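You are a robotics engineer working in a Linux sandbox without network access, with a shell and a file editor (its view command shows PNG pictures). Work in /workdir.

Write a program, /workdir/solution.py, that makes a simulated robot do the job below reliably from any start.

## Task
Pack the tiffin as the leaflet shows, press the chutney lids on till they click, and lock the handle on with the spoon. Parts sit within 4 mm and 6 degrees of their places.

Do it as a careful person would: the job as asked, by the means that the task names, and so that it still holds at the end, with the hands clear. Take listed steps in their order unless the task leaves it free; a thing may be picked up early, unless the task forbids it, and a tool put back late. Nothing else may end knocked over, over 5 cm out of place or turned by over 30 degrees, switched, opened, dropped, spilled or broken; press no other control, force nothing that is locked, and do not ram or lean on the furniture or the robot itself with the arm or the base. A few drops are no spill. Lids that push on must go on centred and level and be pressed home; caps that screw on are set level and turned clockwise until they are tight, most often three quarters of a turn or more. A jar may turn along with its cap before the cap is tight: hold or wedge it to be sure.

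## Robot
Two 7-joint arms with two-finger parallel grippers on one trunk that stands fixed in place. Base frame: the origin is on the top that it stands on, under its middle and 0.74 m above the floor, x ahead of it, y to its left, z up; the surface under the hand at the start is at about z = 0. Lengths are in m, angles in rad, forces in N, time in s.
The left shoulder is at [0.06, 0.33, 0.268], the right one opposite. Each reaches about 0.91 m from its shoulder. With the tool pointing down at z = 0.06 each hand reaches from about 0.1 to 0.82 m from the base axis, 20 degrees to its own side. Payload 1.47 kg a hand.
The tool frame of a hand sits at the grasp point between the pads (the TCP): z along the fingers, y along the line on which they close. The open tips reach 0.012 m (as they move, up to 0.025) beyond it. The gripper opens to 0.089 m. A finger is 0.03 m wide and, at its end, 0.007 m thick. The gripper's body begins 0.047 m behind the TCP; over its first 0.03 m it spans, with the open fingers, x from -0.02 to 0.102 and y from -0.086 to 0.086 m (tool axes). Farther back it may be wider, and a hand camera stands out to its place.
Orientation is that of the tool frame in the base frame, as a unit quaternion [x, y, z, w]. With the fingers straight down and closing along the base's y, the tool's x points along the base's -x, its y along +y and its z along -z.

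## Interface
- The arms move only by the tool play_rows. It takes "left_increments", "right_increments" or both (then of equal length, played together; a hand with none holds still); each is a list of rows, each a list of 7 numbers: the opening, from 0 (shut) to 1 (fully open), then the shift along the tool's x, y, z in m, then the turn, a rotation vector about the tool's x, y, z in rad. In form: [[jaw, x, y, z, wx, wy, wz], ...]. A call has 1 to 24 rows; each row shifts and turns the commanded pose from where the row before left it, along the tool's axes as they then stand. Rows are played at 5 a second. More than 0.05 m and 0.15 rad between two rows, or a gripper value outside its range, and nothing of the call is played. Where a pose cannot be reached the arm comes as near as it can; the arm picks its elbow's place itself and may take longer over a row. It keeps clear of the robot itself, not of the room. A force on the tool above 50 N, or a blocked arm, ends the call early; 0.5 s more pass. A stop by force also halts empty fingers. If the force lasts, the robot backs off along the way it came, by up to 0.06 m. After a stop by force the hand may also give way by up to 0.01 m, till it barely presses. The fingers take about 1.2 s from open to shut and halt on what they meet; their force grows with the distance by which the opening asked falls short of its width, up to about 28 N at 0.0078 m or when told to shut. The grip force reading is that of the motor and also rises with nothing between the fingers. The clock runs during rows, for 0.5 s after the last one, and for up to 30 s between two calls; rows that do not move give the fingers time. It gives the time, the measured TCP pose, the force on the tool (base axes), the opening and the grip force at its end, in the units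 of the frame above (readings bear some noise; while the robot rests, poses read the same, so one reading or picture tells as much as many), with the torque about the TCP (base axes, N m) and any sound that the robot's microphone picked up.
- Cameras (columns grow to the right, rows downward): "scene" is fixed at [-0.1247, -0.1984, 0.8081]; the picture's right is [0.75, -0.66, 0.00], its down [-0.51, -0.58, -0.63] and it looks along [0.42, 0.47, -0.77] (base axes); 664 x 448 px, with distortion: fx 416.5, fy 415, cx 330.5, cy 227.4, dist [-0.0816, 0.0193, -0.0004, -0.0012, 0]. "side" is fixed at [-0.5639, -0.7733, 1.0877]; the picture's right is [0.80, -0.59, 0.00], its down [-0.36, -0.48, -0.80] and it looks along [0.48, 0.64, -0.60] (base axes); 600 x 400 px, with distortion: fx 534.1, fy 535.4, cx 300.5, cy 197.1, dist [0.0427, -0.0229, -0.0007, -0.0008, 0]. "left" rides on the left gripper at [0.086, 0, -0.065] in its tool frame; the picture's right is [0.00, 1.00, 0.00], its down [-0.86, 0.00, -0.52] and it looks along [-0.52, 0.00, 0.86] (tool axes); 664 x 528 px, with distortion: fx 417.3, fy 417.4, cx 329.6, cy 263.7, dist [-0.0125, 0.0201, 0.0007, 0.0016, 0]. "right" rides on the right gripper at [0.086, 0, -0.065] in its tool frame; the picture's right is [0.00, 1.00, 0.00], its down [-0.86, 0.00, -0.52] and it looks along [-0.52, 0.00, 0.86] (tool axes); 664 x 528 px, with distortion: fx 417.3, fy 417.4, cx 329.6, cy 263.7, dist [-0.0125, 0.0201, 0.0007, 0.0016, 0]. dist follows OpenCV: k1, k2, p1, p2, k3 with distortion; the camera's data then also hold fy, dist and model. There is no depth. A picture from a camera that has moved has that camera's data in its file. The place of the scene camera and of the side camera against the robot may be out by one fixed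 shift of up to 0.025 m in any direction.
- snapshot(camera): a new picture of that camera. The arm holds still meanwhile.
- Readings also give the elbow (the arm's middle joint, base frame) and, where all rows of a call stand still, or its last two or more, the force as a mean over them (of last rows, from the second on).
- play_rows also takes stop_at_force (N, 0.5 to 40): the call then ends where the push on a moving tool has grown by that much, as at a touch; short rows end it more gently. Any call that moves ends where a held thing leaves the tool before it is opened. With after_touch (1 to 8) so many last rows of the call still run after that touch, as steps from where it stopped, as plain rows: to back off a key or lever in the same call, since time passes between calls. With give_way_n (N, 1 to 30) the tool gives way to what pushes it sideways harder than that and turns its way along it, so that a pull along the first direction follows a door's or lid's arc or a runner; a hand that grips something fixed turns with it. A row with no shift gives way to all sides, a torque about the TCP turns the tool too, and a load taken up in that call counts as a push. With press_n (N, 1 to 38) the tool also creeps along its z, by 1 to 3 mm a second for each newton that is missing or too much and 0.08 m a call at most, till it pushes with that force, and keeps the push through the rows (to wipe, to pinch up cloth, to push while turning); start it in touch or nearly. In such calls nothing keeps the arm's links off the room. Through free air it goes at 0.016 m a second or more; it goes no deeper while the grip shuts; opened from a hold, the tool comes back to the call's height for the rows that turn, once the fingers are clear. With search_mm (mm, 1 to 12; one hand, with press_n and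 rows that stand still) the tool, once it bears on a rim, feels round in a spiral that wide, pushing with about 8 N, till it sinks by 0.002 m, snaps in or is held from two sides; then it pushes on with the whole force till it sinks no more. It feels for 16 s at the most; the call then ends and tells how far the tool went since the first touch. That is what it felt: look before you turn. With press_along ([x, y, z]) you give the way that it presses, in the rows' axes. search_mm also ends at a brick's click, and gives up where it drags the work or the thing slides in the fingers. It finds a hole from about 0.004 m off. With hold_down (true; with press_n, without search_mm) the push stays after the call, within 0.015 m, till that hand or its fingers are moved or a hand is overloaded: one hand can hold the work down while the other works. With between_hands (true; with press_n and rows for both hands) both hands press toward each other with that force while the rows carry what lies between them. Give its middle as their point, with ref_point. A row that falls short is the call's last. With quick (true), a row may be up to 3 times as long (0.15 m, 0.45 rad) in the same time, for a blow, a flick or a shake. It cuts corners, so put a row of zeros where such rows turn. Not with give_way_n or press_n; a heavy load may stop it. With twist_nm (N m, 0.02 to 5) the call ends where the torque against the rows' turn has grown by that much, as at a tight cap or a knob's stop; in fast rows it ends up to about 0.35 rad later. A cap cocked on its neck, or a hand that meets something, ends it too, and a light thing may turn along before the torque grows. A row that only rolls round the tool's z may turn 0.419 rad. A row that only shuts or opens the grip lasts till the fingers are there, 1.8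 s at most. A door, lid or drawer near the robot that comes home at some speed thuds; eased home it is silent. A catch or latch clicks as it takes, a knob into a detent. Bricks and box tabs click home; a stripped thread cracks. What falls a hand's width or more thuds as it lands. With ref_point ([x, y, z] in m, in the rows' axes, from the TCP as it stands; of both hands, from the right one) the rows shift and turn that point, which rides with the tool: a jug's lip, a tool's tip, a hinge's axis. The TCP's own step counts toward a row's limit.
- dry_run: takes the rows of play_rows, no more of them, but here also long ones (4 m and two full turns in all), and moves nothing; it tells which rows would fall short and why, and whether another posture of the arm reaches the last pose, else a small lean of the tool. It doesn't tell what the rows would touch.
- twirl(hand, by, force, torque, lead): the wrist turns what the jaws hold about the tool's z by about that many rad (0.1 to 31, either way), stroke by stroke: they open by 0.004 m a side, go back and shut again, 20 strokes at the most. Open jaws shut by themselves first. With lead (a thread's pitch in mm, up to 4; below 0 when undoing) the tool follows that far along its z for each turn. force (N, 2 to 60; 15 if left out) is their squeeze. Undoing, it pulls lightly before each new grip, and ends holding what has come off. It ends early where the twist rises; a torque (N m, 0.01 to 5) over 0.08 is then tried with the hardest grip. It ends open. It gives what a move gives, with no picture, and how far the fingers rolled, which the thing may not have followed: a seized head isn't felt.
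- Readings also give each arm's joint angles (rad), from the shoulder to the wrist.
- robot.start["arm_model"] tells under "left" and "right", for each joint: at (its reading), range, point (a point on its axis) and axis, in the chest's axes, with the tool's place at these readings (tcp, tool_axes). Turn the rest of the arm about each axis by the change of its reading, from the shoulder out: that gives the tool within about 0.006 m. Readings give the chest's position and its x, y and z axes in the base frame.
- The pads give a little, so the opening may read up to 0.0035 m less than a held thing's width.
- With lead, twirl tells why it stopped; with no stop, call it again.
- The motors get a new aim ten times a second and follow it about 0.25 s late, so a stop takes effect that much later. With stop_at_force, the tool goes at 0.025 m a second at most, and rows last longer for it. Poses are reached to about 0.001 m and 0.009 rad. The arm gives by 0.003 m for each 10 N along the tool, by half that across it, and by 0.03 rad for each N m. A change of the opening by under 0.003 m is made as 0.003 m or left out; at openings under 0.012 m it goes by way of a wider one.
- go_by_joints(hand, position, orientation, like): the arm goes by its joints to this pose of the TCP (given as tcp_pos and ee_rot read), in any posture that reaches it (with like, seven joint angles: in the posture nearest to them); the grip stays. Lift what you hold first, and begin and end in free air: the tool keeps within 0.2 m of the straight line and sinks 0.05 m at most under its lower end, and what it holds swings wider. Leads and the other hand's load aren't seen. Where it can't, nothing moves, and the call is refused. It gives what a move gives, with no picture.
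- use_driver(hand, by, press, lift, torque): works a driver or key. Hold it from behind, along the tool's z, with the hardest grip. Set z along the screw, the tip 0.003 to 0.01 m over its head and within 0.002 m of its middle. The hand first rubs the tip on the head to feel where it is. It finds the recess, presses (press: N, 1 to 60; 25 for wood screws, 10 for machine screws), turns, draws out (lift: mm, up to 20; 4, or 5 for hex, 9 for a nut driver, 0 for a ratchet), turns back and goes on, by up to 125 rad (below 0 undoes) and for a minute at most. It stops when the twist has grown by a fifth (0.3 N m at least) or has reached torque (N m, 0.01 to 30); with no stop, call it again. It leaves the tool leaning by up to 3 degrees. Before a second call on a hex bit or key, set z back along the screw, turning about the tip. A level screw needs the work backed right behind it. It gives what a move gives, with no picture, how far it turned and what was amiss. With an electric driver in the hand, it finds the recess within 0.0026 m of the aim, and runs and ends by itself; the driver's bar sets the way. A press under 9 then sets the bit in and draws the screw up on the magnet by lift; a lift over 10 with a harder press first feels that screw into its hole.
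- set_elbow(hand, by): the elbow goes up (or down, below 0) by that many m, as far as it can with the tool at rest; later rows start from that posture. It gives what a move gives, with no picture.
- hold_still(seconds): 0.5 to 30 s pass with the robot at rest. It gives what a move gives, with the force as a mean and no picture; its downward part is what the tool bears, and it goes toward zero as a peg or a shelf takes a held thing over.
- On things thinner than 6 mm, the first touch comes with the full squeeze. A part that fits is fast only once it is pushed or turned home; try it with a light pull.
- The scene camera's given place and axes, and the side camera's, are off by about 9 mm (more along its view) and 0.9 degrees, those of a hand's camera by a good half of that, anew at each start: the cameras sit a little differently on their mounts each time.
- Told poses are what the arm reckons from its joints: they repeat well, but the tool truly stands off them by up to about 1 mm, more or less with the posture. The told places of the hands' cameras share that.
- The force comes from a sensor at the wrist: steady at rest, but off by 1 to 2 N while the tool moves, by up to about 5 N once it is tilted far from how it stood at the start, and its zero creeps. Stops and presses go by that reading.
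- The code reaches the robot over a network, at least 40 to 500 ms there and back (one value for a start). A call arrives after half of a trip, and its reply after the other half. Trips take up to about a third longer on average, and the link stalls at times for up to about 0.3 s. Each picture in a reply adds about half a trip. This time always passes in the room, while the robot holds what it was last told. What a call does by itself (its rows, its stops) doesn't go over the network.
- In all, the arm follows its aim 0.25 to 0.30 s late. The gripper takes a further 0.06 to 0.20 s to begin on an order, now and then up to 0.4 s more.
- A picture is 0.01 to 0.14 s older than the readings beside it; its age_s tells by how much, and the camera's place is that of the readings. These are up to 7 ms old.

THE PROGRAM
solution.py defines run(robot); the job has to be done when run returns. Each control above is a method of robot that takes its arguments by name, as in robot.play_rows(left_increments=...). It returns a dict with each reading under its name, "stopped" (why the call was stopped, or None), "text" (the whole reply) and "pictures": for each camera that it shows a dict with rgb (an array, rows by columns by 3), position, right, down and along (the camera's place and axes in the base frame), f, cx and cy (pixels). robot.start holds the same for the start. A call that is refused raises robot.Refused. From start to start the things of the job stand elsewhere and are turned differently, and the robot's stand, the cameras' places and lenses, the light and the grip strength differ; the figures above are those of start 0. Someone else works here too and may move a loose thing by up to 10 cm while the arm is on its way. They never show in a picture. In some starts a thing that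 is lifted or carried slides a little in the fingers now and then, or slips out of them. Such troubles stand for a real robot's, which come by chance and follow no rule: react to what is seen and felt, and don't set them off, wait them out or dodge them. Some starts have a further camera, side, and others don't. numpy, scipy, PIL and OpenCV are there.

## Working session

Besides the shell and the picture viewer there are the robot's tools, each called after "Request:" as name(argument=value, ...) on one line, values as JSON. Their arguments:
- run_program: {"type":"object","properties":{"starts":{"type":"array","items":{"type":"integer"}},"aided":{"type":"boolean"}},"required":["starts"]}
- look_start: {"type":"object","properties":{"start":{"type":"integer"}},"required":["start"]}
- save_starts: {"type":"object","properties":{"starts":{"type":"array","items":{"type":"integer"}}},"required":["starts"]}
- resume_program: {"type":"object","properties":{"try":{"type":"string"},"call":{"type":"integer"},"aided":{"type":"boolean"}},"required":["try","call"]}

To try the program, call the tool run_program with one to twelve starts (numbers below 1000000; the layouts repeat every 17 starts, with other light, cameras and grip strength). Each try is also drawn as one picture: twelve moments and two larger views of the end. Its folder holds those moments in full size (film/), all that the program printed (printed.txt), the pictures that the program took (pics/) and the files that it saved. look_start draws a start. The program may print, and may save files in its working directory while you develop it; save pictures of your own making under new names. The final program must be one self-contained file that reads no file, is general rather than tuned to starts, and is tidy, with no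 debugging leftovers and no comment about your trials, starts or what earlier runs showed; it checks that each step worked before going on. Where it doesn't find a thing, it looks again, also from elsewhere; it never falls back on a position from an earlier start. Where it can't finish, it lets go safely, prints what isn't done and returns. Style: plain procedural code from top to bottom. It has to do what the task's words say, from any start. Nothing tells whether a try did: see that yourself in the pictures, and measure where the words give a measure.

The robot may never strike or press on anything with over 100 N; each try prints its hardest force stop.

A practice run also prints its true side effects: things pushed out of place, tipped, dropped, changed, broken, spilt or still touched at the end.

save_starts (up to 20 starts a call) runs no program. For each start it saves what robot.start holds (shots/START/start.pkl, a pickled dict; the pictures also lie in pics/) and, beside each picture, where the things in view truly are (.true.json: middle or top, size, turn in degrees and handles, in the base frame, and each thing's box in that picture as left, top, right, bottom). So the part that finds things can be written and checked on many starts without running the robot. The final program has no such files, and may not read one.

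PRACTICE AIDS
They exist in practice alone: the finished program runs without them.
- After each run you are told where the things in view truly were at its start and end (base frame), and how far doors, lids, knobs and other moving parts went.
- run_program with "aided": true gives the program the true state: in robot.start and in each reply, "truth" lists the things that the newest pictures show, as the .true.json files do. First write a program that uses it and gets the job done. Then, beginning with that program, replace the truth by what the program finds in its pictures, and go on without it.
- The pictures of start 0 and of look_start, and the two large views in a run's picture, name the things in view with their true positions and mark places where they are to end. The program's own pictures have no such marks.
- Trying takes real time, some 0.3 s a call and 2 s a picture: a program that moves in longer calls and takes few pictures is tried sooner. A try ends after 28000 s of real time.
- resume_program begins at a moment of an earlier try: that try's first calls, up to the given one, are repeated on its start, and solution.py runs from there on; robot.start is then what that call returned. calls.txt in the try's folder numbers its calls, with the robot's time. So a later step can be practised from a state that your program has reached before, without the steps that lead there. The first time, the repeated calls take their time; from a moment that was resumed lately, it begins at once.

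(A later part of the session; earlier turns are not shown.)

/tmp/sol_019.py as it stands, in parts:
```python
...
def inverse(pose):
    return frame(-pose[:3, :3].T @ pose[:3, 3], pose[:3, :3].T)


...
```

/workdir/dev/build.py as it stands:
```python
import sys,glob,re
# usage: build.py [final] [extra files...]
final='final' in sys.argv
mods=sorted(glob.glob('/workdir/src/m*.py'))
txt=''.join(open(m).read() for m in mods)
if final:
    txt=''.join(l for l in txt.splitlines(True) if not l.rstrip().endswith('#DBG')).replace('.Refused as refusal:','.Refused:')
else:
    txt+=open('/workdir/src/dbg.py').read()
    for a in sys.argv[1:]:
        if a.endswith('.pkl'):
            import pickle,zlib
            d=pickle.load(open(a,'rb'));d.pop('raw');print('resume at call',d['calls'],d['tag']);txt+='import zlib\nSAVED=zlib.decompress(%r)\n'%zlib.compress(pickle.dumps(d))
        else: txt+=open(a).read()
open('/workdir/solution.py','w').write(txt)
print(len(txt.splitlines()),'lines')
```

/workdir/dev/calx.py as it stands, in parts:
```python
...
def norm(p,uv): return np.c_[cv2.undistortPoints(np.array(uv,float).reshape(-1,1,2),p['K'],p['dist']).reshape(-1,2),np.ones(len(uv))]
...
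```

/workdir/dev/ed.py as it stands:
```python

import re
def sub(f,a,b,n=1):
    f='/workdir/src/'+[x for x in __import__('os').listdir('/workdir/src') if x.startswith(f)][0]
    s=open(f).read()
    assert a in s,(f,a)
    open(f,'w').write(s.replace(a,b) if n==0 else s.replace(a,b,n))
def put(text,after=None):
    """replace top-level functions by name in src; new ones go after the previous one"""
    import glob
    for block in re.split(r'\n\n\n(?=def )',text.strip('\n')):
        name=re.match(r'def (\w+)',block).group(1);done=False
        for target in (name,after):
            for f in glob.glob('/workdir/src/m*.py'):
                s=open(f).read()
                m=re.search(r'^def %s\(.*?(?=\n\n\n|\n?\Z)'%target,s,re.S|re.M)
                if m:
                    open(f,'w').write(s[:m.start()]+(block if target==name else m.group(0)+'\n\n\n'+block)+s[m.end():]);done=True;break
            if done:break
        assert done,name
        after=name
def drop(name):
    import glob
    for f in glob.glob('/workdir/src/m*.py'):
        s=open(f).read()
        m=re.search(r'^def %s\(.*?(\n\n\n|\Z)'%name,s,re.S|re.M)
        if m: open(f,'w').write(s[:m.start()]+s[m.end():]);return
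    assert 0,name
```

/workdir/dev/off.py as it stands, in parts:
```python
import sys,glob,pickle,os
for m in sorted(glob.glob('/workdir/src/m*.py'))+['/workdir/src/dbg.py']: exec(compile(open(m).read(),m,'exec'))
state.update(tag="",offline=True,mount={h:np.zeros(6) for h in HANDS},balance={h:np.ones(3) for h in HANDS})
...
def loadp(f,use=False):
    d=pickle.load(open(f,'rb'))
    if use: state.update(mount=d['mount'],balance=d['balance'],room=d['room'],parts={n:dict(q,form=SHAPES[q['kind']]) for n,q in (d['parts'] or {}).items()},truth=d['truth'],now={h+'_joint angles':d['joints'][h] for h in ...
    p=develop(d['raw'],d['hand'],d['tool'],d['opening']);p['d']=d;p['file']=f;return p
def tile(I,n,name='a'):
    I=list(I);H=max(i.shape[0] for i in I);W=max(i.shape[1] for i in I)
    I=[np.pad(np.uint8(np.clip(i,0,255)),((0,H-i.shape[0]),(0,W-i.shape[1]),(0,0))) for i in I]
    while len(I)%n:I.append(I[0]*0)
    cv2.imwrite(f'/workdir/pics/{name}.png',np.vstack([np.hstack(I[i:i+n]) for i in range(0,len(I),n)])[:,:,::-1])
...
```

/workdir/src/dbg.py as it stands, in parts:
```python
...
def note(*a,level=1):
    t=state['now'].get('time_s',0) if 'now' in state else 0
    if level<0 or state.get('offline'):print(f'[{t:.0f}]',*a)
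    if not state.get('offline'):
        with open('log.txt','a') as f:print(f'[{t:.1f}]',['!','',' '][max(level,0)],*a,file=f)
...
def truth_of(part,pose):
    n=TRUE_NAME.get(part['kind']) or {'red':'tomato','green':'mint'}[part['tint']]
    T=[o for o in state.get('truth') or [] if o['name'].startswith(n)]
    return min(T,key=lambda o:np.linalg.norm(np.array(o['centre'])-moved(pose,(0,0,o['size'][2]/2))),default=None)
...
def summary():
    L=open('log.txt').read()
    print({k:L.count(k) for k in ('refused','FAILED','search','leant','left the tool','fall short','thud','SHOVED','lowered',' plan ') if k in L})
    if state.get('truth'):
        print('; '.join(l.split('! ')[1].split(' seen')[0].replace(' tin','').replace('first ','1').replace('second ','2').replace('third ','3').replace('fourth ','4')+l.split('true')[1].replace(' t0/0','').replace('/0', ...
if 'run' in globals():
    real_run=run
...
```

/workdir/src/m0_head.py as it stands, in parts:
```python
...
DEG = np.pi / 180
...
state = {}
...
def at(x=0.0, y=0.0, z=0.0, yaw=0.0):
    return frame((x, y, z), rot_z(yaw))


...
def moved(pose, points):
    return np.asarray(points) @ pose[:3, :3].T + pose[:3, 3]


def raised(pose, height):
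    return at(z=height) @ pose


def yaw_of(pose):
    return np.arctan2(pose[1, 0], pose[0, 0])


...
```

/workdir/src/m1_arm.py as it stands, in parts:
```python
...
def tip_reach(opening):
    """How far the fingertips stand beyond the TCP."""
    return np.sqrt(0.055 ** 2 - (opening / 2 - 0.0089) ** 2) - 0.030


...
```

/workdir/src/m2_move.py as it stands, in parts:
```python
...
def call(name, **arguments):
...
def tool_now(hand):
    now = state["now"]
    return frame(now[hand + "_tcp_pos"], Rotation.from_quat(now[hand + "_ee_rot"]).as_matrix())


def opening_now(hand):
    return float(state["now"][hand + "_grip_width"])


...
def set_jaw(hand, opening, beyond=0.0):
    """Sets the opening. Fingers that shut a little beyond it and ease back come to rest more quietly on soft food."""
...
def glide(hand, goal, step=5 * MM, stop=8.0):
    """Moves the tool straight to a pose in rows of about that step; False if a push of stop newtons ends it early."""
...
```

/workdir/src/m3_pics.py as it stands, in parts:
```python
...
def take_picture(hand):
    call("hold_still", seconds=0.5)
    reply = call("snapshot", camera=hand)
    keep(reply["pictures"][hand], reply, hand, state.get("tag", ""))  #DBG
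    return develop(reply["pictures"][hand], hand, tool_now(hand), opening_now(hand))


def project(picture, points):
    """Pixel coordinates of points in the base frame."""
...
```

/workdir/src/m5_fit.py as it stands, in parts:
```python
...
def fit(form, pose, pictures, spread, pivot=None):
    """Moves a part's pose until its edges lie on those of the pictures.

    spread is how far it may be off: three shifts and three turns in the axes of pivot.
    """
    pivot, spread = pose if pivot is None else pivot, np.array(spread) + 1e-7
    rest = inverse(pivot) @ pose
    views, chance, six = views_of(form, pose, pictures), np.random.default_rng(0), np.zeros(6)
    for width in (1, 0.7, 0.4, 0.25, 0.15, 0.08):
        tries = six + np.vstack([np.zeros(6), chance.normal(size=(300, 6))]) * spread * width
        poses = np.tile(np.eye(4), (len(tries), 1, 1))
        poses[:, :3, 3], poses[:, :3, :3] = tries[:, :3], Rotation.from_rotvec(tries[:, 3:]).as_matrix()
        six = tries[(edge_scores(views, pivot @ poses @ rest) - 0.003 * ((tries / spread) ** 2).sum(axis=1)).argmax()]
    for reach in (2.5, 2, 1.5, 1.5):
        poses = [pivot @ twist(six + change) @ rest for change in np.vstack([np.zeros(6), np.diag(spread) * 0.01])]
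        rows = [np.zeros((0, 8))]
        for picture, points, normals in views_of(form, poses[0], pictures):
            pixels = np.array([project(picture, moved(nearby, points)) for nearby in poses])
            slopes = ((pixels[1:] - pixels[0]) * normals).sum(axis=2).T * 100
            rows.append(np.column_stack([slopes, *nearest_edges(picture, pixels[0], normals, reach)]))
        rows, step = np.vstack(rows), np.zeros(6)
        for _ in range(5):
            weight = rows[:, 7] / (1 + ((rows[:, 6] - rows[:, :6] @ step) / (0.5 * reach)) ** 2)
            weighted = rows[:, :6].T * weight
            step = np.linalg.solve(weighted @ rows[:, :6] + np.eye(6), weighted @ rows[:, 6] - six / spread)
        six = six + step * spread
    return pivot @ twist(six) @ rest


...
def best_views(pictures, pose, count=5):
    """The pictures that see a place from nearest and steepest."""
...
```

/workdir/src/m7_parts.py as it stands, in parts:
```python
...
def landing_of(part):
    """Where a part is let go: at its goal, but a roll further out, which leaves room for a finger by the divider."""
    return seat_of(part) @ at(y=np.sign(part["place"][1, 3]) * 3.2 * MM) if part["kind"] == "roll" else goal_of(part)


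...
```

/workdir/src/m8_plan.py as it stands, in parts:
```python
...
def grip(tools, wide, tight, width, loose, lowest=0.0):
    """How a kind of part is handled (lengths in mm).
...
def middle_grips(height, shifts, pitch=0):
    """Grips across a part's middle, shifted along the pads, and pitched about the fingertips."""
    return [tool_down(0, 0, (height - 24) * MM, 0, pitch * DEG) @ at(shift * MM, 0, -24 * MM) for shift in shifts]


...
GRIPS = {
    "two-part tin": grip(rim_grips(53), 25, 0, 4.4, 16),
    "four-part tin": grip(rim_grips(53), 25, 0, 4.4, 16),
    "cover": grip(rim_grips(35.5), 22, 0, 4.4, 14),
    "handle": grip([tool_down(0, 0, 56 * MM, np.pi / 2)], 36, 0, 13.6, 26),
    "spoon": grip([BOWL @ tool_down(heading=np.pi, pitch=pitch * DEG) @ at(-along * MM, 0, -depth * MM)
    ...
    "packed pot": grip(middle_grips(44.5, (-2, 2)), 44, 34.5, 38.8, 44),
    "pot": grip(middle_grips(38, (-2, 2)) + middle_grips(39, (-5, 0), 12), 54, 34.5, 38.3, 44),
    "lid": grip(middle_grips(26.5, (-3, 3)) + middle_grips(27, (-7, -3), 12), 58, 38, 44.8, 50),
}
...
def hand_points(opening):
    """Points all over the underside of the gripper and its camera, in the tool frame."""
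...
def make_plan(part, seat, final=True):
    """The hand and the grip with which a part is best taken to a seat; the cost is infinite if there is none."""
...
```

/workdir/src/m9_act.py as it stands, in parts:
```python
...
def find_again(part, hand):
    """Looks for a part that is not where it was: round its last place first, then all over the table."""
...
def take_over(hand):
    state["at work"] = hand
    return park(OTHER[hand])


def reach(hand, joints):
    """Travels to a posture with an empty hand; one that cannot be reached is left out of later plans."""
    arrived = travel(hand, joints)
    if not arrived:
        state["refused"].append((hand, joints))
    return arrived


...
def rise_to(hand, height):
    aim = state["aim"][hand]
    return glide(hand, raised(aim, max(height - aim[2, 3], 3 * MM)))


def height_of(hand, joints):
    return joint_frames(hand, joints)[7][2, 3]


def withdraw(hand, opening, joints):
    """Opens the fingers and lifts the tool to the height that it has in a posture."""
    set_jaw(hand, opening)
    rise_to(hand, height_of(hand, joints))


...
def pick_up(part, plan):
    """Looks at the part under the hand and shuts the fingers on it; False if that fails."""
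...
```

```bash
cd /workdir; grep -E "(lowered|hold|plan|track) (green|red) (lid|pot)" runs/054_start54/log.txt | awk '{t=substr($1,2)+0; if(t>880&&t<1400)print}' | sed -e 's/\[[- 0-9.]\{50,\}\] \[[- 0-9.]\{50,\}\]//g' -e 's/  */ /g' -e 's/lead.*\] \[\(.*\)\] \[.*/F \1/' -e 's/true None//' | cut -c1-130 | head -60
```

```text
[898.1] track red pot 0.73 moved [-0.2 -1.1 0. -0. 0. -0. ]  inspect
[898.1] plan green pot 1.2 left False
[915.3] track green pot 0.71 moved [-0.1 1.4 0. 0. 0. 0. ]  pick green pot
[939.3] picture 75 left hold green pot
[939.3] hold green pot 0.78 0.77 off grip [ 0.1 0. -0.1 -0.3 2.4 0. ] slid [ 0. -0.6 -0.2 0.5 -0.2 -0.1]  0.0387
[939.3] track middle tin 0.86 moved [-0.4 0.1 0. 0. -0. 0.7]  hold green pot
[945.4] picture 76 left hold green pot
[945.4] hold green pot 0.77 0.75 off grip [ 0.4 -0.1 -0.3 -1.8 -4.1 0. ] slid [-0.1 -0.7 0. 0.5 -7.5 -0.1]  0.0387
[945.4] track middle tin 0.82 moved [-0.5 0.9 -0. -0. 0. -2.2]  hold green pot
[955.1] lowered green pot [0. 0.] -0.3 at [-0.3 -0.1] F -0.1 0.2 0.6
[970.6] track red pot 0.72 moved [-0. -0. 0. -0. 0. -0.]  inspect
[970.6] track green pot 0.63 moved [-0.2 -0.4 0. -0. -0. 0. ]  inspect
[970.6] plan red lid 1.5 right False
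[986.5] track red pot 0.76 moved [-0. -0.1 0. -0. 0. -0. ]  inspect
[986.5] track green pot 0.67 moved [ 0.1 0.2 0. -0. 0. 0. ]  inspect
[986.5] plan red lid 1.2 right False
[1002.5] track red lid 0.77 moved [-0.1 0. 0. -0. -0. 0. ]  pick red lid
[1026.5] picture 83 right hold red lid
[1026.5] hold red lid 0.84 0.85 off grip [ 0.4 0.4 0.4 2.2 -3.9 0. ] slid [-0.6 -0.1 0. -0.2 -0.7 0. ]  0.0455
[1026.5] track red pot 0.77 moved [-0. 0.2 0. -0. -0. 0. ]  hold red lid
[1031.8] picture 84 right hold red lid
[1031.8] hold red lid 0.73 0.73 off grip [-0.1 0.3 0.9 -0.5 -2.4 0. ] slid [-0.2 -0.1 -0.4 0.3 1.4 0. ]  0.0455
[1031.8] track red pot 0.79 moved [-0.2 -0.2 0. -0. -0. 0. ]  hold red lid
[1039.4] lowered red lid [0. 0.] 6.0 at [-0.2 -0.2] F -0.2 0.9 -0.3
[1044.7] lowered red lid [0.8 0. ] 6.6 at [-0.5 0.3] F -0.3 0.9 0.4
[1050.1] lowered red lid [-0.6 0.5] 6.6 at [0.2 0.3] F  0. 0.7 -0.4
[1055.3] lowered red lid [ 0.2 -0.8] 6.6 at [-0.5 0.1] F -0.2 1. 0.2
[1060.5] lowered red lid [0.2 0.8] 6.9 at [-0. 0.1] F -0.1 0.7 0. 
[1067.6] lowered red lid [-0.6 -0.5] 2.0 at [-0.2 0.5] F -0.5 0.9 0.4
[1082.8] track green pot 0.66 moved [-0. 0.1 0. -0. -0. 0. ]  inspect
[1082.8] track red lid 0.76 moved [-0.1 -0.2 1.8 -0. 0. -0. ]  inspect
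[1082.8] plan red lid 0.4 right [ 0.9122 -0.1348 0. 2.2157 0. 1.0607 -0.6215] None False
[1124.1] track green pot 0.7 moved [-0. -0.2 0. -0. 0. 0. ]  inspect
[1124.1] track red lid 0.78 moved [ 1.5 -0.6 -0.9 -0. 0. -0. ]  inspect
[1124.1] plan red lid 0.4 right [ 0.9106 -0.1396 0. 2.2207 0. 1.0605 -0.6268] None False
[1163.9] track green pot 0.68 moved [-0. 0.1 0. -0. 0. 0. ]  inspect
[1163.9] track red lid 0.77 moved [ 0.3 0.2 -0.2 0. -0. -0. ]  inspect
[1163.9] plan green lid 3.0 right False
[1187.6] track green lid 0.73 moved [ 0.2 -0. 0. -0. -0. 0. ]  pick green lid
[1218.1] picture 93 right hold green lid
[1218.1] hold green lid 0.82 0.82 off grip [-0.8 0.4 0.2 -0.1 -1.5 -0. ] slid [ 0.2 0.4 0.1 -0.3 -3.1 0.2]  0.0447
[1218.1] track green pot 0.73 moved [-0. -0.2 -0. 0. -0. -0. ]  hold green lid
[1223.5] picture 94 right hold green lid
[1223.5] hold green lid 0.75 0.75 off grip [-0.9 0.1 0.4 -0.4 2.7 -0.1] slid [ 0.3 0.2 -0. 0. 1.4 0.1]  0.0447
[1223.5] track green pot 0.75 moved [ 0.1 0.3 0. 0. -0. 0. ]  hold green lid
[1230.7] lowered green lid [0. 0.] 6.6 at [-0.4 0.7] F -0.5 0.6 -0.1
[1236.1] lowered green lid [0.8 0. ] 7.0 at [0.1 0.4] F -0.3 0.8 -0.2
[1241.5] lowered green lid [-0.6 0.5] 6.1 at [0.4 0.3] F -0.3 0.5 0.1
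[1247.2] lowered green lid [ 0.2 -0.8] 6.2 at [ 0.5 -0.1] F -0.3 0.9 -0.2
[1252.5] lowered green lid [0.2 0.8] 6.4 at [-0.2 -0.2] F -0.5 0.8 -0.1
[1258.1] lowered green lid [-0.6 -0.5] 6.0 at [0.5 0.3] F -0.4 0.7 -0.1
[1263.2] lowered green lid [1.5 0. ] 7.3 at [0.5 0.7] F -0.5 0.9 -0.2
[1269.0] lowered green lid [0.3 1.5] 6.8 at [0.1 0.2] F -0.4 0.8 0.1
[1274.9] lowered green lid [-1.4 0.5] 7.9 at [-1. 0.1] F -0.5 0.7 0.1
[1281.1] lowered green lid [-0.8 -1.3] 6.8 at [0.6 0.5] F -0.1 0.7 0.1
[1286.5] lowered green lid [ 1.1 -1. ] 6.7 at [0.3 0.1] F -0.4 0.6 -0.1
[1291.6] lowered green lid [1.1 1. ] 6.7 at [ 0.4 -0.1] F -0.4 0.8 -0.3
[1296.8] lowered green lid [-0.7 1.3] 7.1 at [0.6 0.1] F -0.2 0.6 0.4
[1302.8] lowered green lid [-1.4 -0.5] 6.8 at [0.1 0.3] F -0.3 0.9 0.1
[1310.6] lowered green lid [ 0.3 -1.5] 1.6 at [-0.3 0.7] F -0.4 0.6 0.5
```

```bash
cd /workdir && cat > /tmp/e.py <<'EOF'
exec(open('dev/ed.py').read())
sub('m5','''    for width in (1, 0.7, 0.4, 0.25, 0.15, 0.08):
        tries = six + np.vstack([np.zeros(6), chance.normal(size=(300, 6))]) * spread * width
''','''    scatters = [chance.normal(size=(300, 6)) * width for width in (1, 0.7, 0.4, 0.25, 0.15, 0.08)]
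    for steps in scatters + [np.outer(np.linspace(-2.5, 2.5, 100), np.eye(6)[5])]:
        tries = six + np.vstack([np.zeros(6), steps]) * spread
''')
EOF
python3 /tmp/e.py
cat > dev/x_drop.py <<'EOF'

def pack(part):
    rng=state.setdefault('rng',np.random.default_rng(int(state['parts']['carrier']['pose'][0,3]*1e5)))
    state['refused']=[]
    if part['kind'] in('roll',):return True
    for rep in range(1 if part['kind']=='laddu' else 3 if part['kind'] in ('pot','lid','handle','spoon') else 1):
        plan=make_plan(part,landing_of(part))
        if plan['cost']==np.inf:return True
        hand=plan['hand']
        if not(take_over(hand)):return True
        set_jaw(hand,plan['wide'])
        if not reach(hand,plan['over_part']):return True
        part['pose']=part['pose']@plan['pick_turn']
        if not pick_up(part,plan):
            withdraw(hand,plan['wide'],plan['over_part'])
            if part['lost'] and not find_again(part,hand):return True
            continue
        h=rng.uniform(0.05,min(0.19,height_of(hand,plan['over_part'])-tool_now(hand)[2,3]))
        glide(hand,raised(state['aim'][hand],h))
        set_jaw(hand,opening_now(hand)+0.003)
        call('hold_still',seconds=3)
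        rise_to(hand,0.22)
        state['tag']='dropped '+part['name']
        p=take_picture(hand)
        o=truth_of(part,part['pose'])
        d=None if o is None else ((np.array(o['centre'][:2])-part['pose'][:2,3])*1000).round()
        note(part['name'],round(h*100),d,o and (o['centre'][2],o['tilt']),level=-1)
        if o is None or o['tilt']>45 and part['kind']!='laddu' or abs(d).max()>100:
            if o is not None and abs(d).max()<100:part['pose']=at(*o['centre'][:2])
            return True
        part['pose']=at(*o['centre'][:2],max(0,o['centre'][2]-o['size'][2]/2),o['yaw']*DEG)
        if part['kind'] in('spoon','handle'):
            if not find_again(part,hand):return True
    return True
def settle():return True
def summary():pass
EOF
python3 dev/build.py dev/x_drop.py
```

```text
2010 lines
```

Request:
run_program(starts=[3,17,22], aided=true)

```text
start 3: the program ran to its end; ended at 961 s after 458 calls; force stops 0; side effects: tiffin yoke was dropped, not set down; tiffin high was dropped, not set down; tiffin low was dropped, not set down; picture: runs/055_start3/film.png
truly, at the start (base frame, m): tiffin carrier middle [0.295, 0.005, 0.09], turned -87.0 degrees; two-part tiffin tin middle [0.228, 0.185, 0.025], turned 71.0 degrees; two-part tiffin tin middle [0.217, 0.373, 0.025], turned 118.0 degrees; four-part tiffin tin middle [0.5, 0.365, 0.025], turned -94.0 degrees; shallow tiffin cover middle [0.436, 0.17, 0.009], turned -79.0 degrees; carrying handle middle [0.459, -0.034, 0.025], turned 2.0 degrees; locking spoon middle [0.489, -0.243, 0.019], turned -89.0 degrees; cheela roll middle [0.322, -0.167, 0.015], turned -1.0 degrees; cheela roll middle [0.323, -0.227, 0.015], turned 4.0 degrees; laddu middle [0.293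, -0.287, 0.019], turned 91.0 degrees; laddu middle [0.293, -0.349, 0.019], turned 161.0 degrees; laddu middle [0.355, -0.286, 0.019], turned -129.0 degrees; laddu middle [0.355, -0.348, 0.019], turned -59.0 degrees; mint chutney pot middle [0.436, -0.15, 0.014], turned 88.0 degrees; tomato chutney pot middle [0.085, -0.205, 0.014], turned -88.0 degrees; chutney pot lid middle [0.582, -0.243, 0.005], turned -152.0 degrees
truly, at the end (base frame, m): tiffin carrier middle [0.295, 0.005, 0.09], turned -87.0 degrees; two-part tiffin tin middle [0.667, -0.351, 0.025], turned -19.0 degrees; two-part tiffin tin middle [0.23, 0.377, 0.025], turned 118.0 degrees; four-part tiffin tin middle [0.359, 0.367, 0.025], turned -94.0 degrees; shallow tiffin cover middle [0.335, 0.167, 0.009], turned -77.0 degrees; carrying handle middle [0.466, -0.049, 0.025], turned -1.0 degrees; locking spoon middle [0.42, -0.239, 0.016], turned -95.0 degrees; cheela roll middle [0.322, -0.167, 0.015], turned -1.0 degrees; cheela roll middle [0.323, -0.227, 0.015], turned 4.0 degrees; laddu middle [0.284, -0.292, 0.018], turned 69.0 degrees; laddu middle [0.28, -0.323, 0.018], turned -137.0 degrees; laddu middle [0.324, -0.281, 0.018], turned -67.0 degrees; laddu middle [0.358, -0.346, 0.018], turned -56.0 degrees; mint chutney pot middle [0.436, -0.148, 0.014], turned 88.0 degrees; tomato chutney pot middle [0.085, -0.205, 0.014], turned -88.0 degrees; chutney pot lid middle [0.577, -0.245, 0.005], turned -158.0 degrees
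[222] lower tin 7 [ 6. -2.] (0.176, 16)
[260] middle tin 5 [12.  3.] (0.025, 0)
[339] red lid 17 [ 16. 145.] (0.005, 0)
[394] green lid 5 [-1. -0.] (0.005, 0)
[433] green lid 7 [ 1. -2.] (0.005, 0)
[470] green lid 7 [-5. -0.] (0.005, 0)
[508] upper tin 15 [-142.    2.] (0.025, 0)
[550] first laddu 15 [1. 3.] (0.018, 35)
[590] second laddu 15 [-31.   5.] (0.018, 135)
[626] third laddu 9 [-8. -7.] (0.018, 35)
[666] fourth laddu 17 [-14.  27.] (0.018, 130)
[707] cover 11 [-102.   -3.] (0.009, 0)
[746] handle 16 [ 2. -0.] (0.025, 0)
[799] handle 11 [-6. 13.] (0.025, 0)
[849] handle 14 [ 11. -26.] (0.025, 0)
[899] spoon 16 [-7. -3.] (0.019, 0)
[955] spoon 14 [-62.   8.] (0.016, 171)
The tiffin is packed and locked.

start 17: the program ran to its end; ended at 1159 s after 524 calls; force stops 0; side effects: tiffin yoke was dropped, not set down; tiffin high was dropped, not set down; tiffin mid was dropped, not set down; tiffin low was dropped, not set down; tiffin lid was dropped, not set down; picture: runs/055_start17/film.png
truly, at the start (base frame, m): tiffin carrier middle [0.254, 0.364, 0.09], turned -90.0 degrees; two-part tiffin tin middle [0.098, 0.518, 0.025], turned 175.0 degrees; two-part tiffin tin middle [0.176, 0.673, 0.025], turned -169.0 degrees; four-part tiffin tin middle [0.386, 0.739, 0.025], turned 137.0 degrees; shallow tiffin cover middle [0.396, 0.47, 0.009], turned -89.0 degrees; carrying handle middle [0.411, 0.322, 0.025], turned -2.0 degrees; locking spoon middle [0.45, 0.132, 0.019], turned -87.0 degrees; cheela roll middle [0.236, 0.238, 0.015], turned -4.0 degrees; cheela roll middle [0.233, 0.179, 0.015], turned 1.0 degrees; laddu middle [0.2, 0.121, 0.019], turned 88.0 degrees; laddu middle [0.197, 0.059, 0.019], turned 158.0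 degrees; laddu middle [0.262, 0.118, 0.019], turned -132.0 degrees; laddu middle [0.259, 0.056, 0.019], turned -62.0 degrees; mint chutney pot middle [0.125, -0.072, 0.014], turned -137.0 degrees; tomato chutney pot middle [0.381, 0.171, 0.014], turned 24.0 degrees; chutney pot lid middle [0.628, 0.04, 0.005], turned 91.0 degrees
truly, at the end (base frame, m): tiffin carrier middle [0.254, 0.364, 0.09], turned -90.0 degrees; two-part tiffin tin middle [0.102, 0.573, 0.025], turned 174.0 degrees; two-part tiffin tin middle [0.162, 0.732, 0.025], turned -169.0 degrees; four-part tiffin tin middle [0.277, 0.629, 0.025], turned 137.0 degrees; shallow tiffin cover middle [0.371, 0.47, 0.009], turned -89.0 degrees; carrying handle middle [0.416, 0.318, 0.025], turned -3.0 degrees; locking spoon middle [0.493, 0.115, 0.002], turned -84.0 degrees; cheela roll middle [0.236, 0.239, 0.015], turned -4.0 degrees; cheela roll middle [0.233, 0.179, 0.015], turned 1.0 degrees; laddu middle [0.228, 0.13, 0.018], turned 134.0 degrees; laddu middle [0.196, 0.059, 0.021], turned 165.0 degrees; laddu middle [0.276, 0.113, 0.018], turned -123.0 degrees; laddu middle [0.237, 0.038, 0.018], turned -22.0 degrees; mint chutney pot middle [0.219, -0.076, 0.014], turned -138.0 degrees; tomato chutney pot middle [0.395, 0.177, 0.014], turned 19.0 degrees; chutney pot lid middle [0.631, 0.011, 0.005], turned 80.0 degrees
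[264] lower tin 18 [-1.  5.] (0.196, 15)
[300] middle tin 16 [-0.  5.] (0.176, 15)
[340] red pot 7 [14.  6.] (0.014, 0)
[379] red pot 14 [-0. -1.] (0.014, 0)
[416] red pot 8 [-2.  1.] (0.014, 0)
[492] green pot 15 [ 20. -13.] (0.014, 0)
[557] red lid 10 [110. -21.] (0.005, 0)
[594] green lid 14 [-1.  3.] (0.005, 0)
[632] green lid 10 [ -2. -23.] (0.005, 0)
[670] green lid 5 [ 4. -9.] (0.005, 0)
[716] upper tin 15 [-109. -110.] (0.025, 0)
[754] first laddu 13 [14. -6.] (0.018, 35)
[792] second laddu 12 [-1.  1.] (0.021, 32)
[831] third laddu 15 [28.  8.] (0.018, 135)
[866] fourth laddu 10 [-22. -20.] (0.018, 124)
[904] cover 12 [-25.   1.] (0.009, 0)
[940] handle 16 [2. 3.] (0.025, 0)
[994] handle 17 [-1. -3.] (0.025, 0)
[1042] handle 8 [ 2. -4.] (0.025, 0)
[1094] spoon 6 [-1. -7.] (0.019, 0)
[1151] spoon 13 [ 43. -10.] (0.002, 178)
The tiffin is packed and locked.

start 22: the program ran to its end; ended at 921 s after 424 calls; force stops 0; side effects: tiffin high was dropped, not set down; tiffin yoke was dropped, not set down; tiffin low was dropped, not set down; picture: runs/055_start22/film.png
truly, at the start (base frame, m): tiffin carrier middle [0.27, 0.11, 0.09], turned -83.0 degrees; two-part tiffin tin middle [0.213, 0.286, 0.025], turned -76.0 degrees; two-part tiffin tin middle [0.157, 0.48, 0.025], turned -7.0 degrees; four-part tiffin tin middle [0.468, 0.462, 0.025], turned 1.0 degrees; shallow tiffin cover middle [0.456, 0.273, 0.009], turned -99.0 degrees; carrying handle middle [0.446, 0.125, 0.025], turned -2.0 degrees; locking spoon middle [0.499, -0.137, 0.019], turned -93.0 degrees; cheela roll middle [0.198, -0.048, 0.015], turned -4.0 degrees; cheela roll middle [0.196, -0.108, 0.015], turned 1.0 degrees; laddu middle [0.163, -0.166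, 0.019], turned 88.0 degrees; laddu middle [0.162, -0.228, 0.019], turned 158.0 degrees; laddu middle [0.225, -0.168, 0.019], turned -132.0 degrees; laddu middle [0.224, -0.23, 0.019], turned -62.0 degrees; mint chutney pot middle [0.34, -0.27, 0.014], turned 82.0 degrees; tomato chutney pot middle [0.542, -0.302, 0.014], turned 7.0 degrees; chutney pot lid middle [0.602, -0.164, 0.005], turned 96.0 degrees
truly, at the end (base frame, m): tiffin carrier middle [0.27, 0.11, 0.09], turned -83.0 degrees; two-part tiffin tin middle [0.354, -0.885, 0.029], turned 92.0 degrees; two-part tiffin tin middle [0.159, 0.491, 0.025], turned -8.0 degrees; four-part tiffin tin middle [0.47, 0.52, 0.025], turned 0.0 degrees; shallow tiffin cover middle [0.432, 0.339, 0.009], turned -100.0 degrees; carrying handle middle [0.449, 0.059, 0.025], turned 13.0 degrees; locking spoon middle [0.526, -0.152, 0.002], turned -97.0 degrees; cheela roll middle [0.198, -0.048, 0.015], turned -4.0 degrees; cheela roll middle [0.196, -0.108, 0.015], turned 1.0 degrees; laddu middle [0.191, -0.156, 0.018], turned 140.0 degrees; laddu middle [0.156, -0.242, 0.018], turned -166.0 degrees; laddu middle [0.236, -0.17, 0.018], turned -129.0 degrees; laddu middle [0.218, -0.214, 0.018], turned -114.0 degrees; mint chutney pot middle [0.34, -0.27, 0.014], turned 82.0 degrees; tomato chutney pot middle [0.542, -0.302, 0.014], turned 7.0 degrees; chutney pot lid middle [0.654, -0.152, 0.005], turned 105.0 degrees
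[220] lower tin 6 [-1. -0.] (0.188, 1)
[263] middle tin 6 [ 3. 11.] (0.025, 0)
[313] red lid 6 [ 195. -101.] (0.005, 0)
[351] green lid 5 [26. 14.] (0.005, 0)
[394] green lid 14 [ 6. -0.] (0.005, 0)
[431] green lid 9 [20. -1.] (0.005, 0)
[475] upper tin 6 [0. 1.] (0.183, 5)
[516] first laddu 18 [11. -2.] (0.018, 35)
[555] second laddu 10 [-6. 16.] (0.018, 35)
[592] third laddu 19 [28. 10.] (0.018, 135)
[630] fourth laddu 14 [ -5. -14.] (0.018, 35)
[695] handle 16 [ -3. -39.] (0.025, 0)
[747] handle 19 [  4. -27.] (0.025, 0)
[800] handle 5 [4. 0.] (0.025, 0)
[857] spoon 8 [ -1. -11.] (0.019, 0)
[914] spoon 8 [27. -4.] (0.002, 178)
The tiffin is packed and locked.
```

```bash
cd /workdir && cat > /tmp/t.py <<'EOF'
exec(open('dev/off.py').read())
I=[]
c=np.array([0.617,-0.02,0.02])
P=[loadp(f'runs/054_start53/p{n:03d}.pkl',True) for n in [83,84,85]+list(range(87,126))]
P=best_views(P,at(*c),12)
for p in P:
    u=project(p,c[None])[0].astype(int);r=int(417*0.04/np.linalg.norm(p['pose'][:3,3]-c))
    im=np.pad(p['raw'],((100,100),(100,100),(0,0)))[u[1]-r+100:u[1]+r+100,u[0]-r+100:u[0]+r+100]
    I.append(cv2.resize(im,(260,260),interpolation=cv2.INTER_CUBIC)[::-1,::-1]);print(p['file'][-8:],(p['pose'][:3,3]-c).round(2))
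tile(I,4)
EOF
python3 /tmp/t.py
```

```text
p088.pkl [ 0.09 -0.02  0.32]
p087.pkl [-0.08  0.06  0.32]
p089.pkl [-0.11 -0.15  0.32]
p107.pkl [-0.2  -0.02  0.3 ]
p125.pkl [ 0.   -0.2   0.36]
p098.pkl [-0.2   0.12  0.3 ]
p102.pkl [-0.21 -0.11  0.3 ]
p120.pkl [ 0.   -0.35  0.35]
p103.pkl [-0.34 -0.12  0.33]
p116.pkl [0.05 0.37 0.36]
p097.pkl [-0.25  0.38  0.34]
p118.pkl [-0.38 -0.26  0.3 ]
```

View /workdir/pics/a.png

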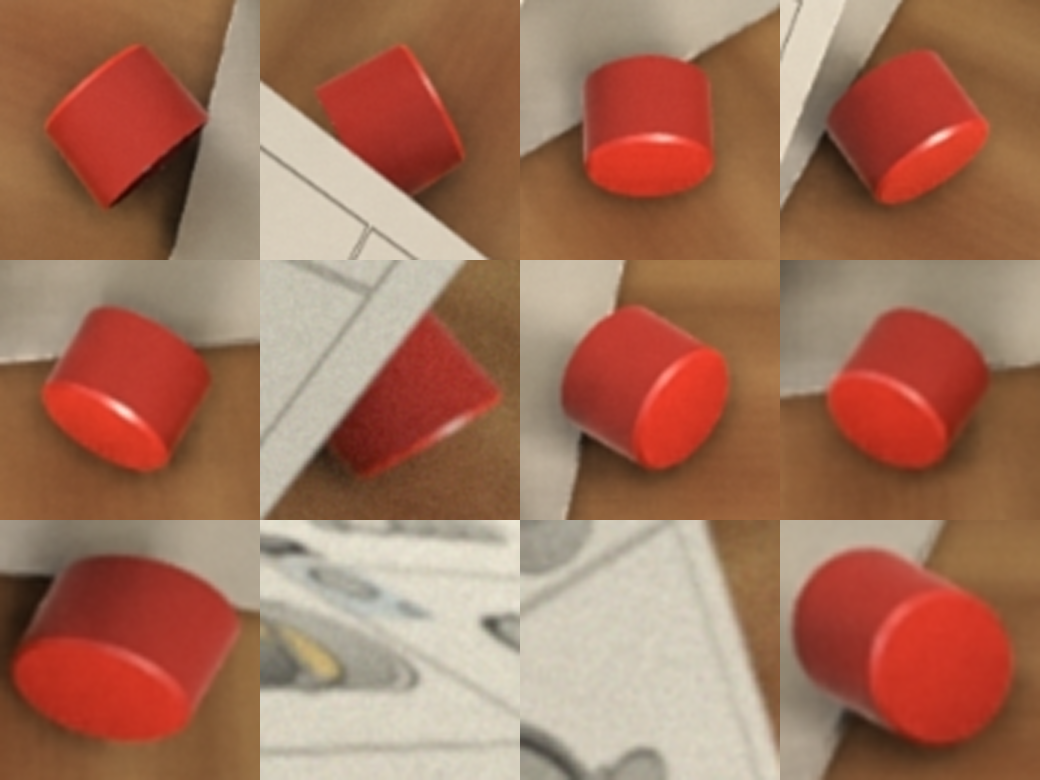

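```bash
cd /workdir && cat > /tmp/e.py <<'EOF'
exec(open('dev/ed.py').read())
sub('m8','''grip(middle_grips(38, (-2, 2)) + middle_grips(39, (-5, 0), 12), 54, 34.5, 38.3, 44),''',
'''grip(middle_grips(38, (-2, 2)) + middle_grips(39, (-5, 0), 12) + middle_grips(41, (-6, -3), 28),
                54, 34.5, 38.3, 44),''')
sub('m8','''grip(middle_grips(26.5, (-3, 3)) + middle_grips(27, (-7, -3), 12), 58, 38, 44.8, 50),''',
'''grip(middle_grips(26.5, (-3, 3)) + middle_grips(27, (-7, -3), 12) + middle_grips(27.5, (-12, -11), 28),
                58, 38, 44.8, 50),''')
sub('dbg','''def summary():
''','''def final_check():
    T=(call('snapshot',camera='scene').get('truth') or [])
    state['truth']=T;c=state['parts']['carrier'];o=truth_of(c,c['pose'])
    if o is None:return
    y=yaw_of(c['pose'])/DEG;C=at(*o['centre'][:2],0,(y+(o['yaw']-y+90)%180-90)*DEG);out=[]
    for part in list(state['parts'].values())[1:]:
        q=part;P=np.eye(4)
        while q is not c:P=q['place']@P;q=state['parts'][q['host']]
        o=truth_of(part,C@P)
        if o is None or part['name']=='red lid':continue
        d=(moved(inverse(C@P),o['centre'])-(0,0,o['size'][2]/2))*1000;per=part['form']['period']/DEG
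        w=((o['yaw']-yaw_of(C)/DEG+90)%180-90) if per else 0
        out.append(f"{part['name'].split()[-1][:3]}{np.linalg.norm(d):.1f}"+(f"/y{w:.0f}" if abs(w)>2.5 else '')+(f"/t{o['tilt']}" if o['tilt']>2 else ''))
    print('END',' '.join(out))
def summary():
    final_check()
''')
s=open('src/dbg.py').read()
i=s.index("    if state.get('truth'):\n        print('; '");j=s.index("if 'run' in globals()")
open('src/dbg.py','w').write(s[:i]+s[j:])
EOF
python3 /tmp/e.py; cat dev/t_moved.py; cat > /tmp/t.py <<'EOF'
exec(open('dev/off.py').read())
for k in ('pot','lid'):
    for t in GRIPS[k]['tools']:
        P=moved(t,[(s*0.015,0,tip_reach(GRIPS[k]['width'])) for s in (1,-1)]);print(k,(P[:,[0,2]]*1000).round(1).tolist(),(moved(t,hand_points(GRIPS[k]['wide']))[:,2].min()*1000).round(1))
EOF
python3 /tmp/t.py
```

```text
exec(open('dev/lay.py').read())
import time,collections
rng=state['chance']=np.random.default_rng(int(sys.argv[1]));C=collections.Counter()
for s in map(int,sys.argv[1:]):
    setup(s);R=state['room'];R['free']=np.float32(ndimage.distance_transform_edt(R['bare']) * ROOM_STEP)
    choose_spoon_side()
    for part in list(state['parts'].values())[1:]:
        part.update(fast=True,tries=0)
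        if part['pose'] is not None:
            keep={n:q['pose'] for n,q in state['parts'].items()};done=0
            for k in range(200):
                a=rng.uniform(0,7);d=rng.uniform(.04,.1) if part['kind'] not in FOOD else rng.uniform(.015,.04);P=at(d*np.cos(a),d*np.sin(a))@keep[part['name']]@at(yaw=rng.normal(0,.2))
                q=posts_of(part['kind'],P)
                if gaps_round(part,P).min()<.003 or (q[:,0]+q[:,2]).max()>R['front']-.02 or (q[:,1]+q[:,2]).max()>R['left']-.01 or any(((q[:,0]+q[:,2]>f)&(q[:,1]+q[:,2]>lo)&(q[:,1]-q[:,2]<hi)).any() for f,lo,hi in R['leaflets']) or gap_between(q[:,[0,1,3,2]],TRUNK_BALLS)<0:continue
                part['pose']=P;t=time.time();plan=choose_plan(part);r='INF' if plan['cost']==np.inf else 'draw' if 'low' in plan else 'relay' if plan['spot'] is not None else 'ok'
                C[part['kind'],r]+=1
                if r=='INF':print(s,'gap',round(gaps_round(part,P).min()*1000),'front',round(R['front'],2),'left',round(R['left'],2),round(time.time()-t),'s');diag(part)
                for n,v in keep.items():state['parts'][n]['pose']=v
                done+=1
                if done==3:break
        part['pose']=seat_of(part);part['packed']=True
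print(sorted(C.items()))
pot [[-13.0, 14.0], [17.0, 14.0]] 16.1
pot [[-17.0, 14.0], [13.0, 14.0]] 16.1
pot [[-9.8, 12.9], [19.6, 19.1]] 14.9
pot [[-14.7, 11.8], [14.7, 18.1]] 13.9
pot [[-7.9, 12.7], [18.6, 26.8]] 14.6
pot [[-10.6, 11.3], [15.9, 25.4]] 13.2
lid [[-12.0, 3.2], [18.0, 3.2]] 5.3
lid [[-18.0, 3.2], [12.0, 3.2]] 5.3
lid [[-8.0, 2.0], [21.4, 8.2]] 4.1
lid [[-11.9, 1.2], [17.5, 7.4]] 3.2
lid [[-3.0, 2.7], [23.5, 16.8]] 4.6
lid [[-3.9, 2.2], [22.6, 16.3]] 4.1
```

```bash
cd /workdir && sed -e "s/if part\['pose'\] is not None:/if part['pose'] is not None and part['kind'] in ('pot','lid','spoon'):/" -e "s/part\['pose'\]=P;t=/part['pose']=P;claim_room();t=/" -e "s/;diag(part)/;print('   ',part['name'],P[:2,3].round(2),np.round(R['leaflets'],2).tolist(),flush=True)/" dev/t_moved.py > dev/t_moved2.py && (python3 dev/t_moved2.py 0 1 2 3 4 5 6 7 8 > /tmp/m1.txt 2>&1 & python3 dev/t_moved2.py 9 10 11 12 13 14 15 16 > /tmp/m2.txt 2>&1; wait); cat /tmp/m1.txt /tmp/m2.txt
```

```text
3 gap 102 front 0.74 left 0.52 33 s
    red lid [ 0.62 -0.22] [[0.55, -0.9, -0.55], [0.55, -0.2, 0.24]]
[(('lid', 'INF'), 1), (('lid', 'ok'), 28), (('lid', 'relay'), 1), (('pot', 'ok'), 51), (('pot', 'relay'), 3), (('spoon', 'ok'), 24), (('spoon', 'relay'), 3)]
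[(('lid', 'ok'), 24), (('pot', 'ok'), 46), (('pot', 'relay'), 2), (('spoon', 'ok'), 23), (('spoon', 'relay'), 1)]
```

```bash
cd /workdir && python3 dev/build.py && df -h /workdir | tail -1
```

```text
1989 lines
/dev/vda        252G   17G   65G  21% /
```

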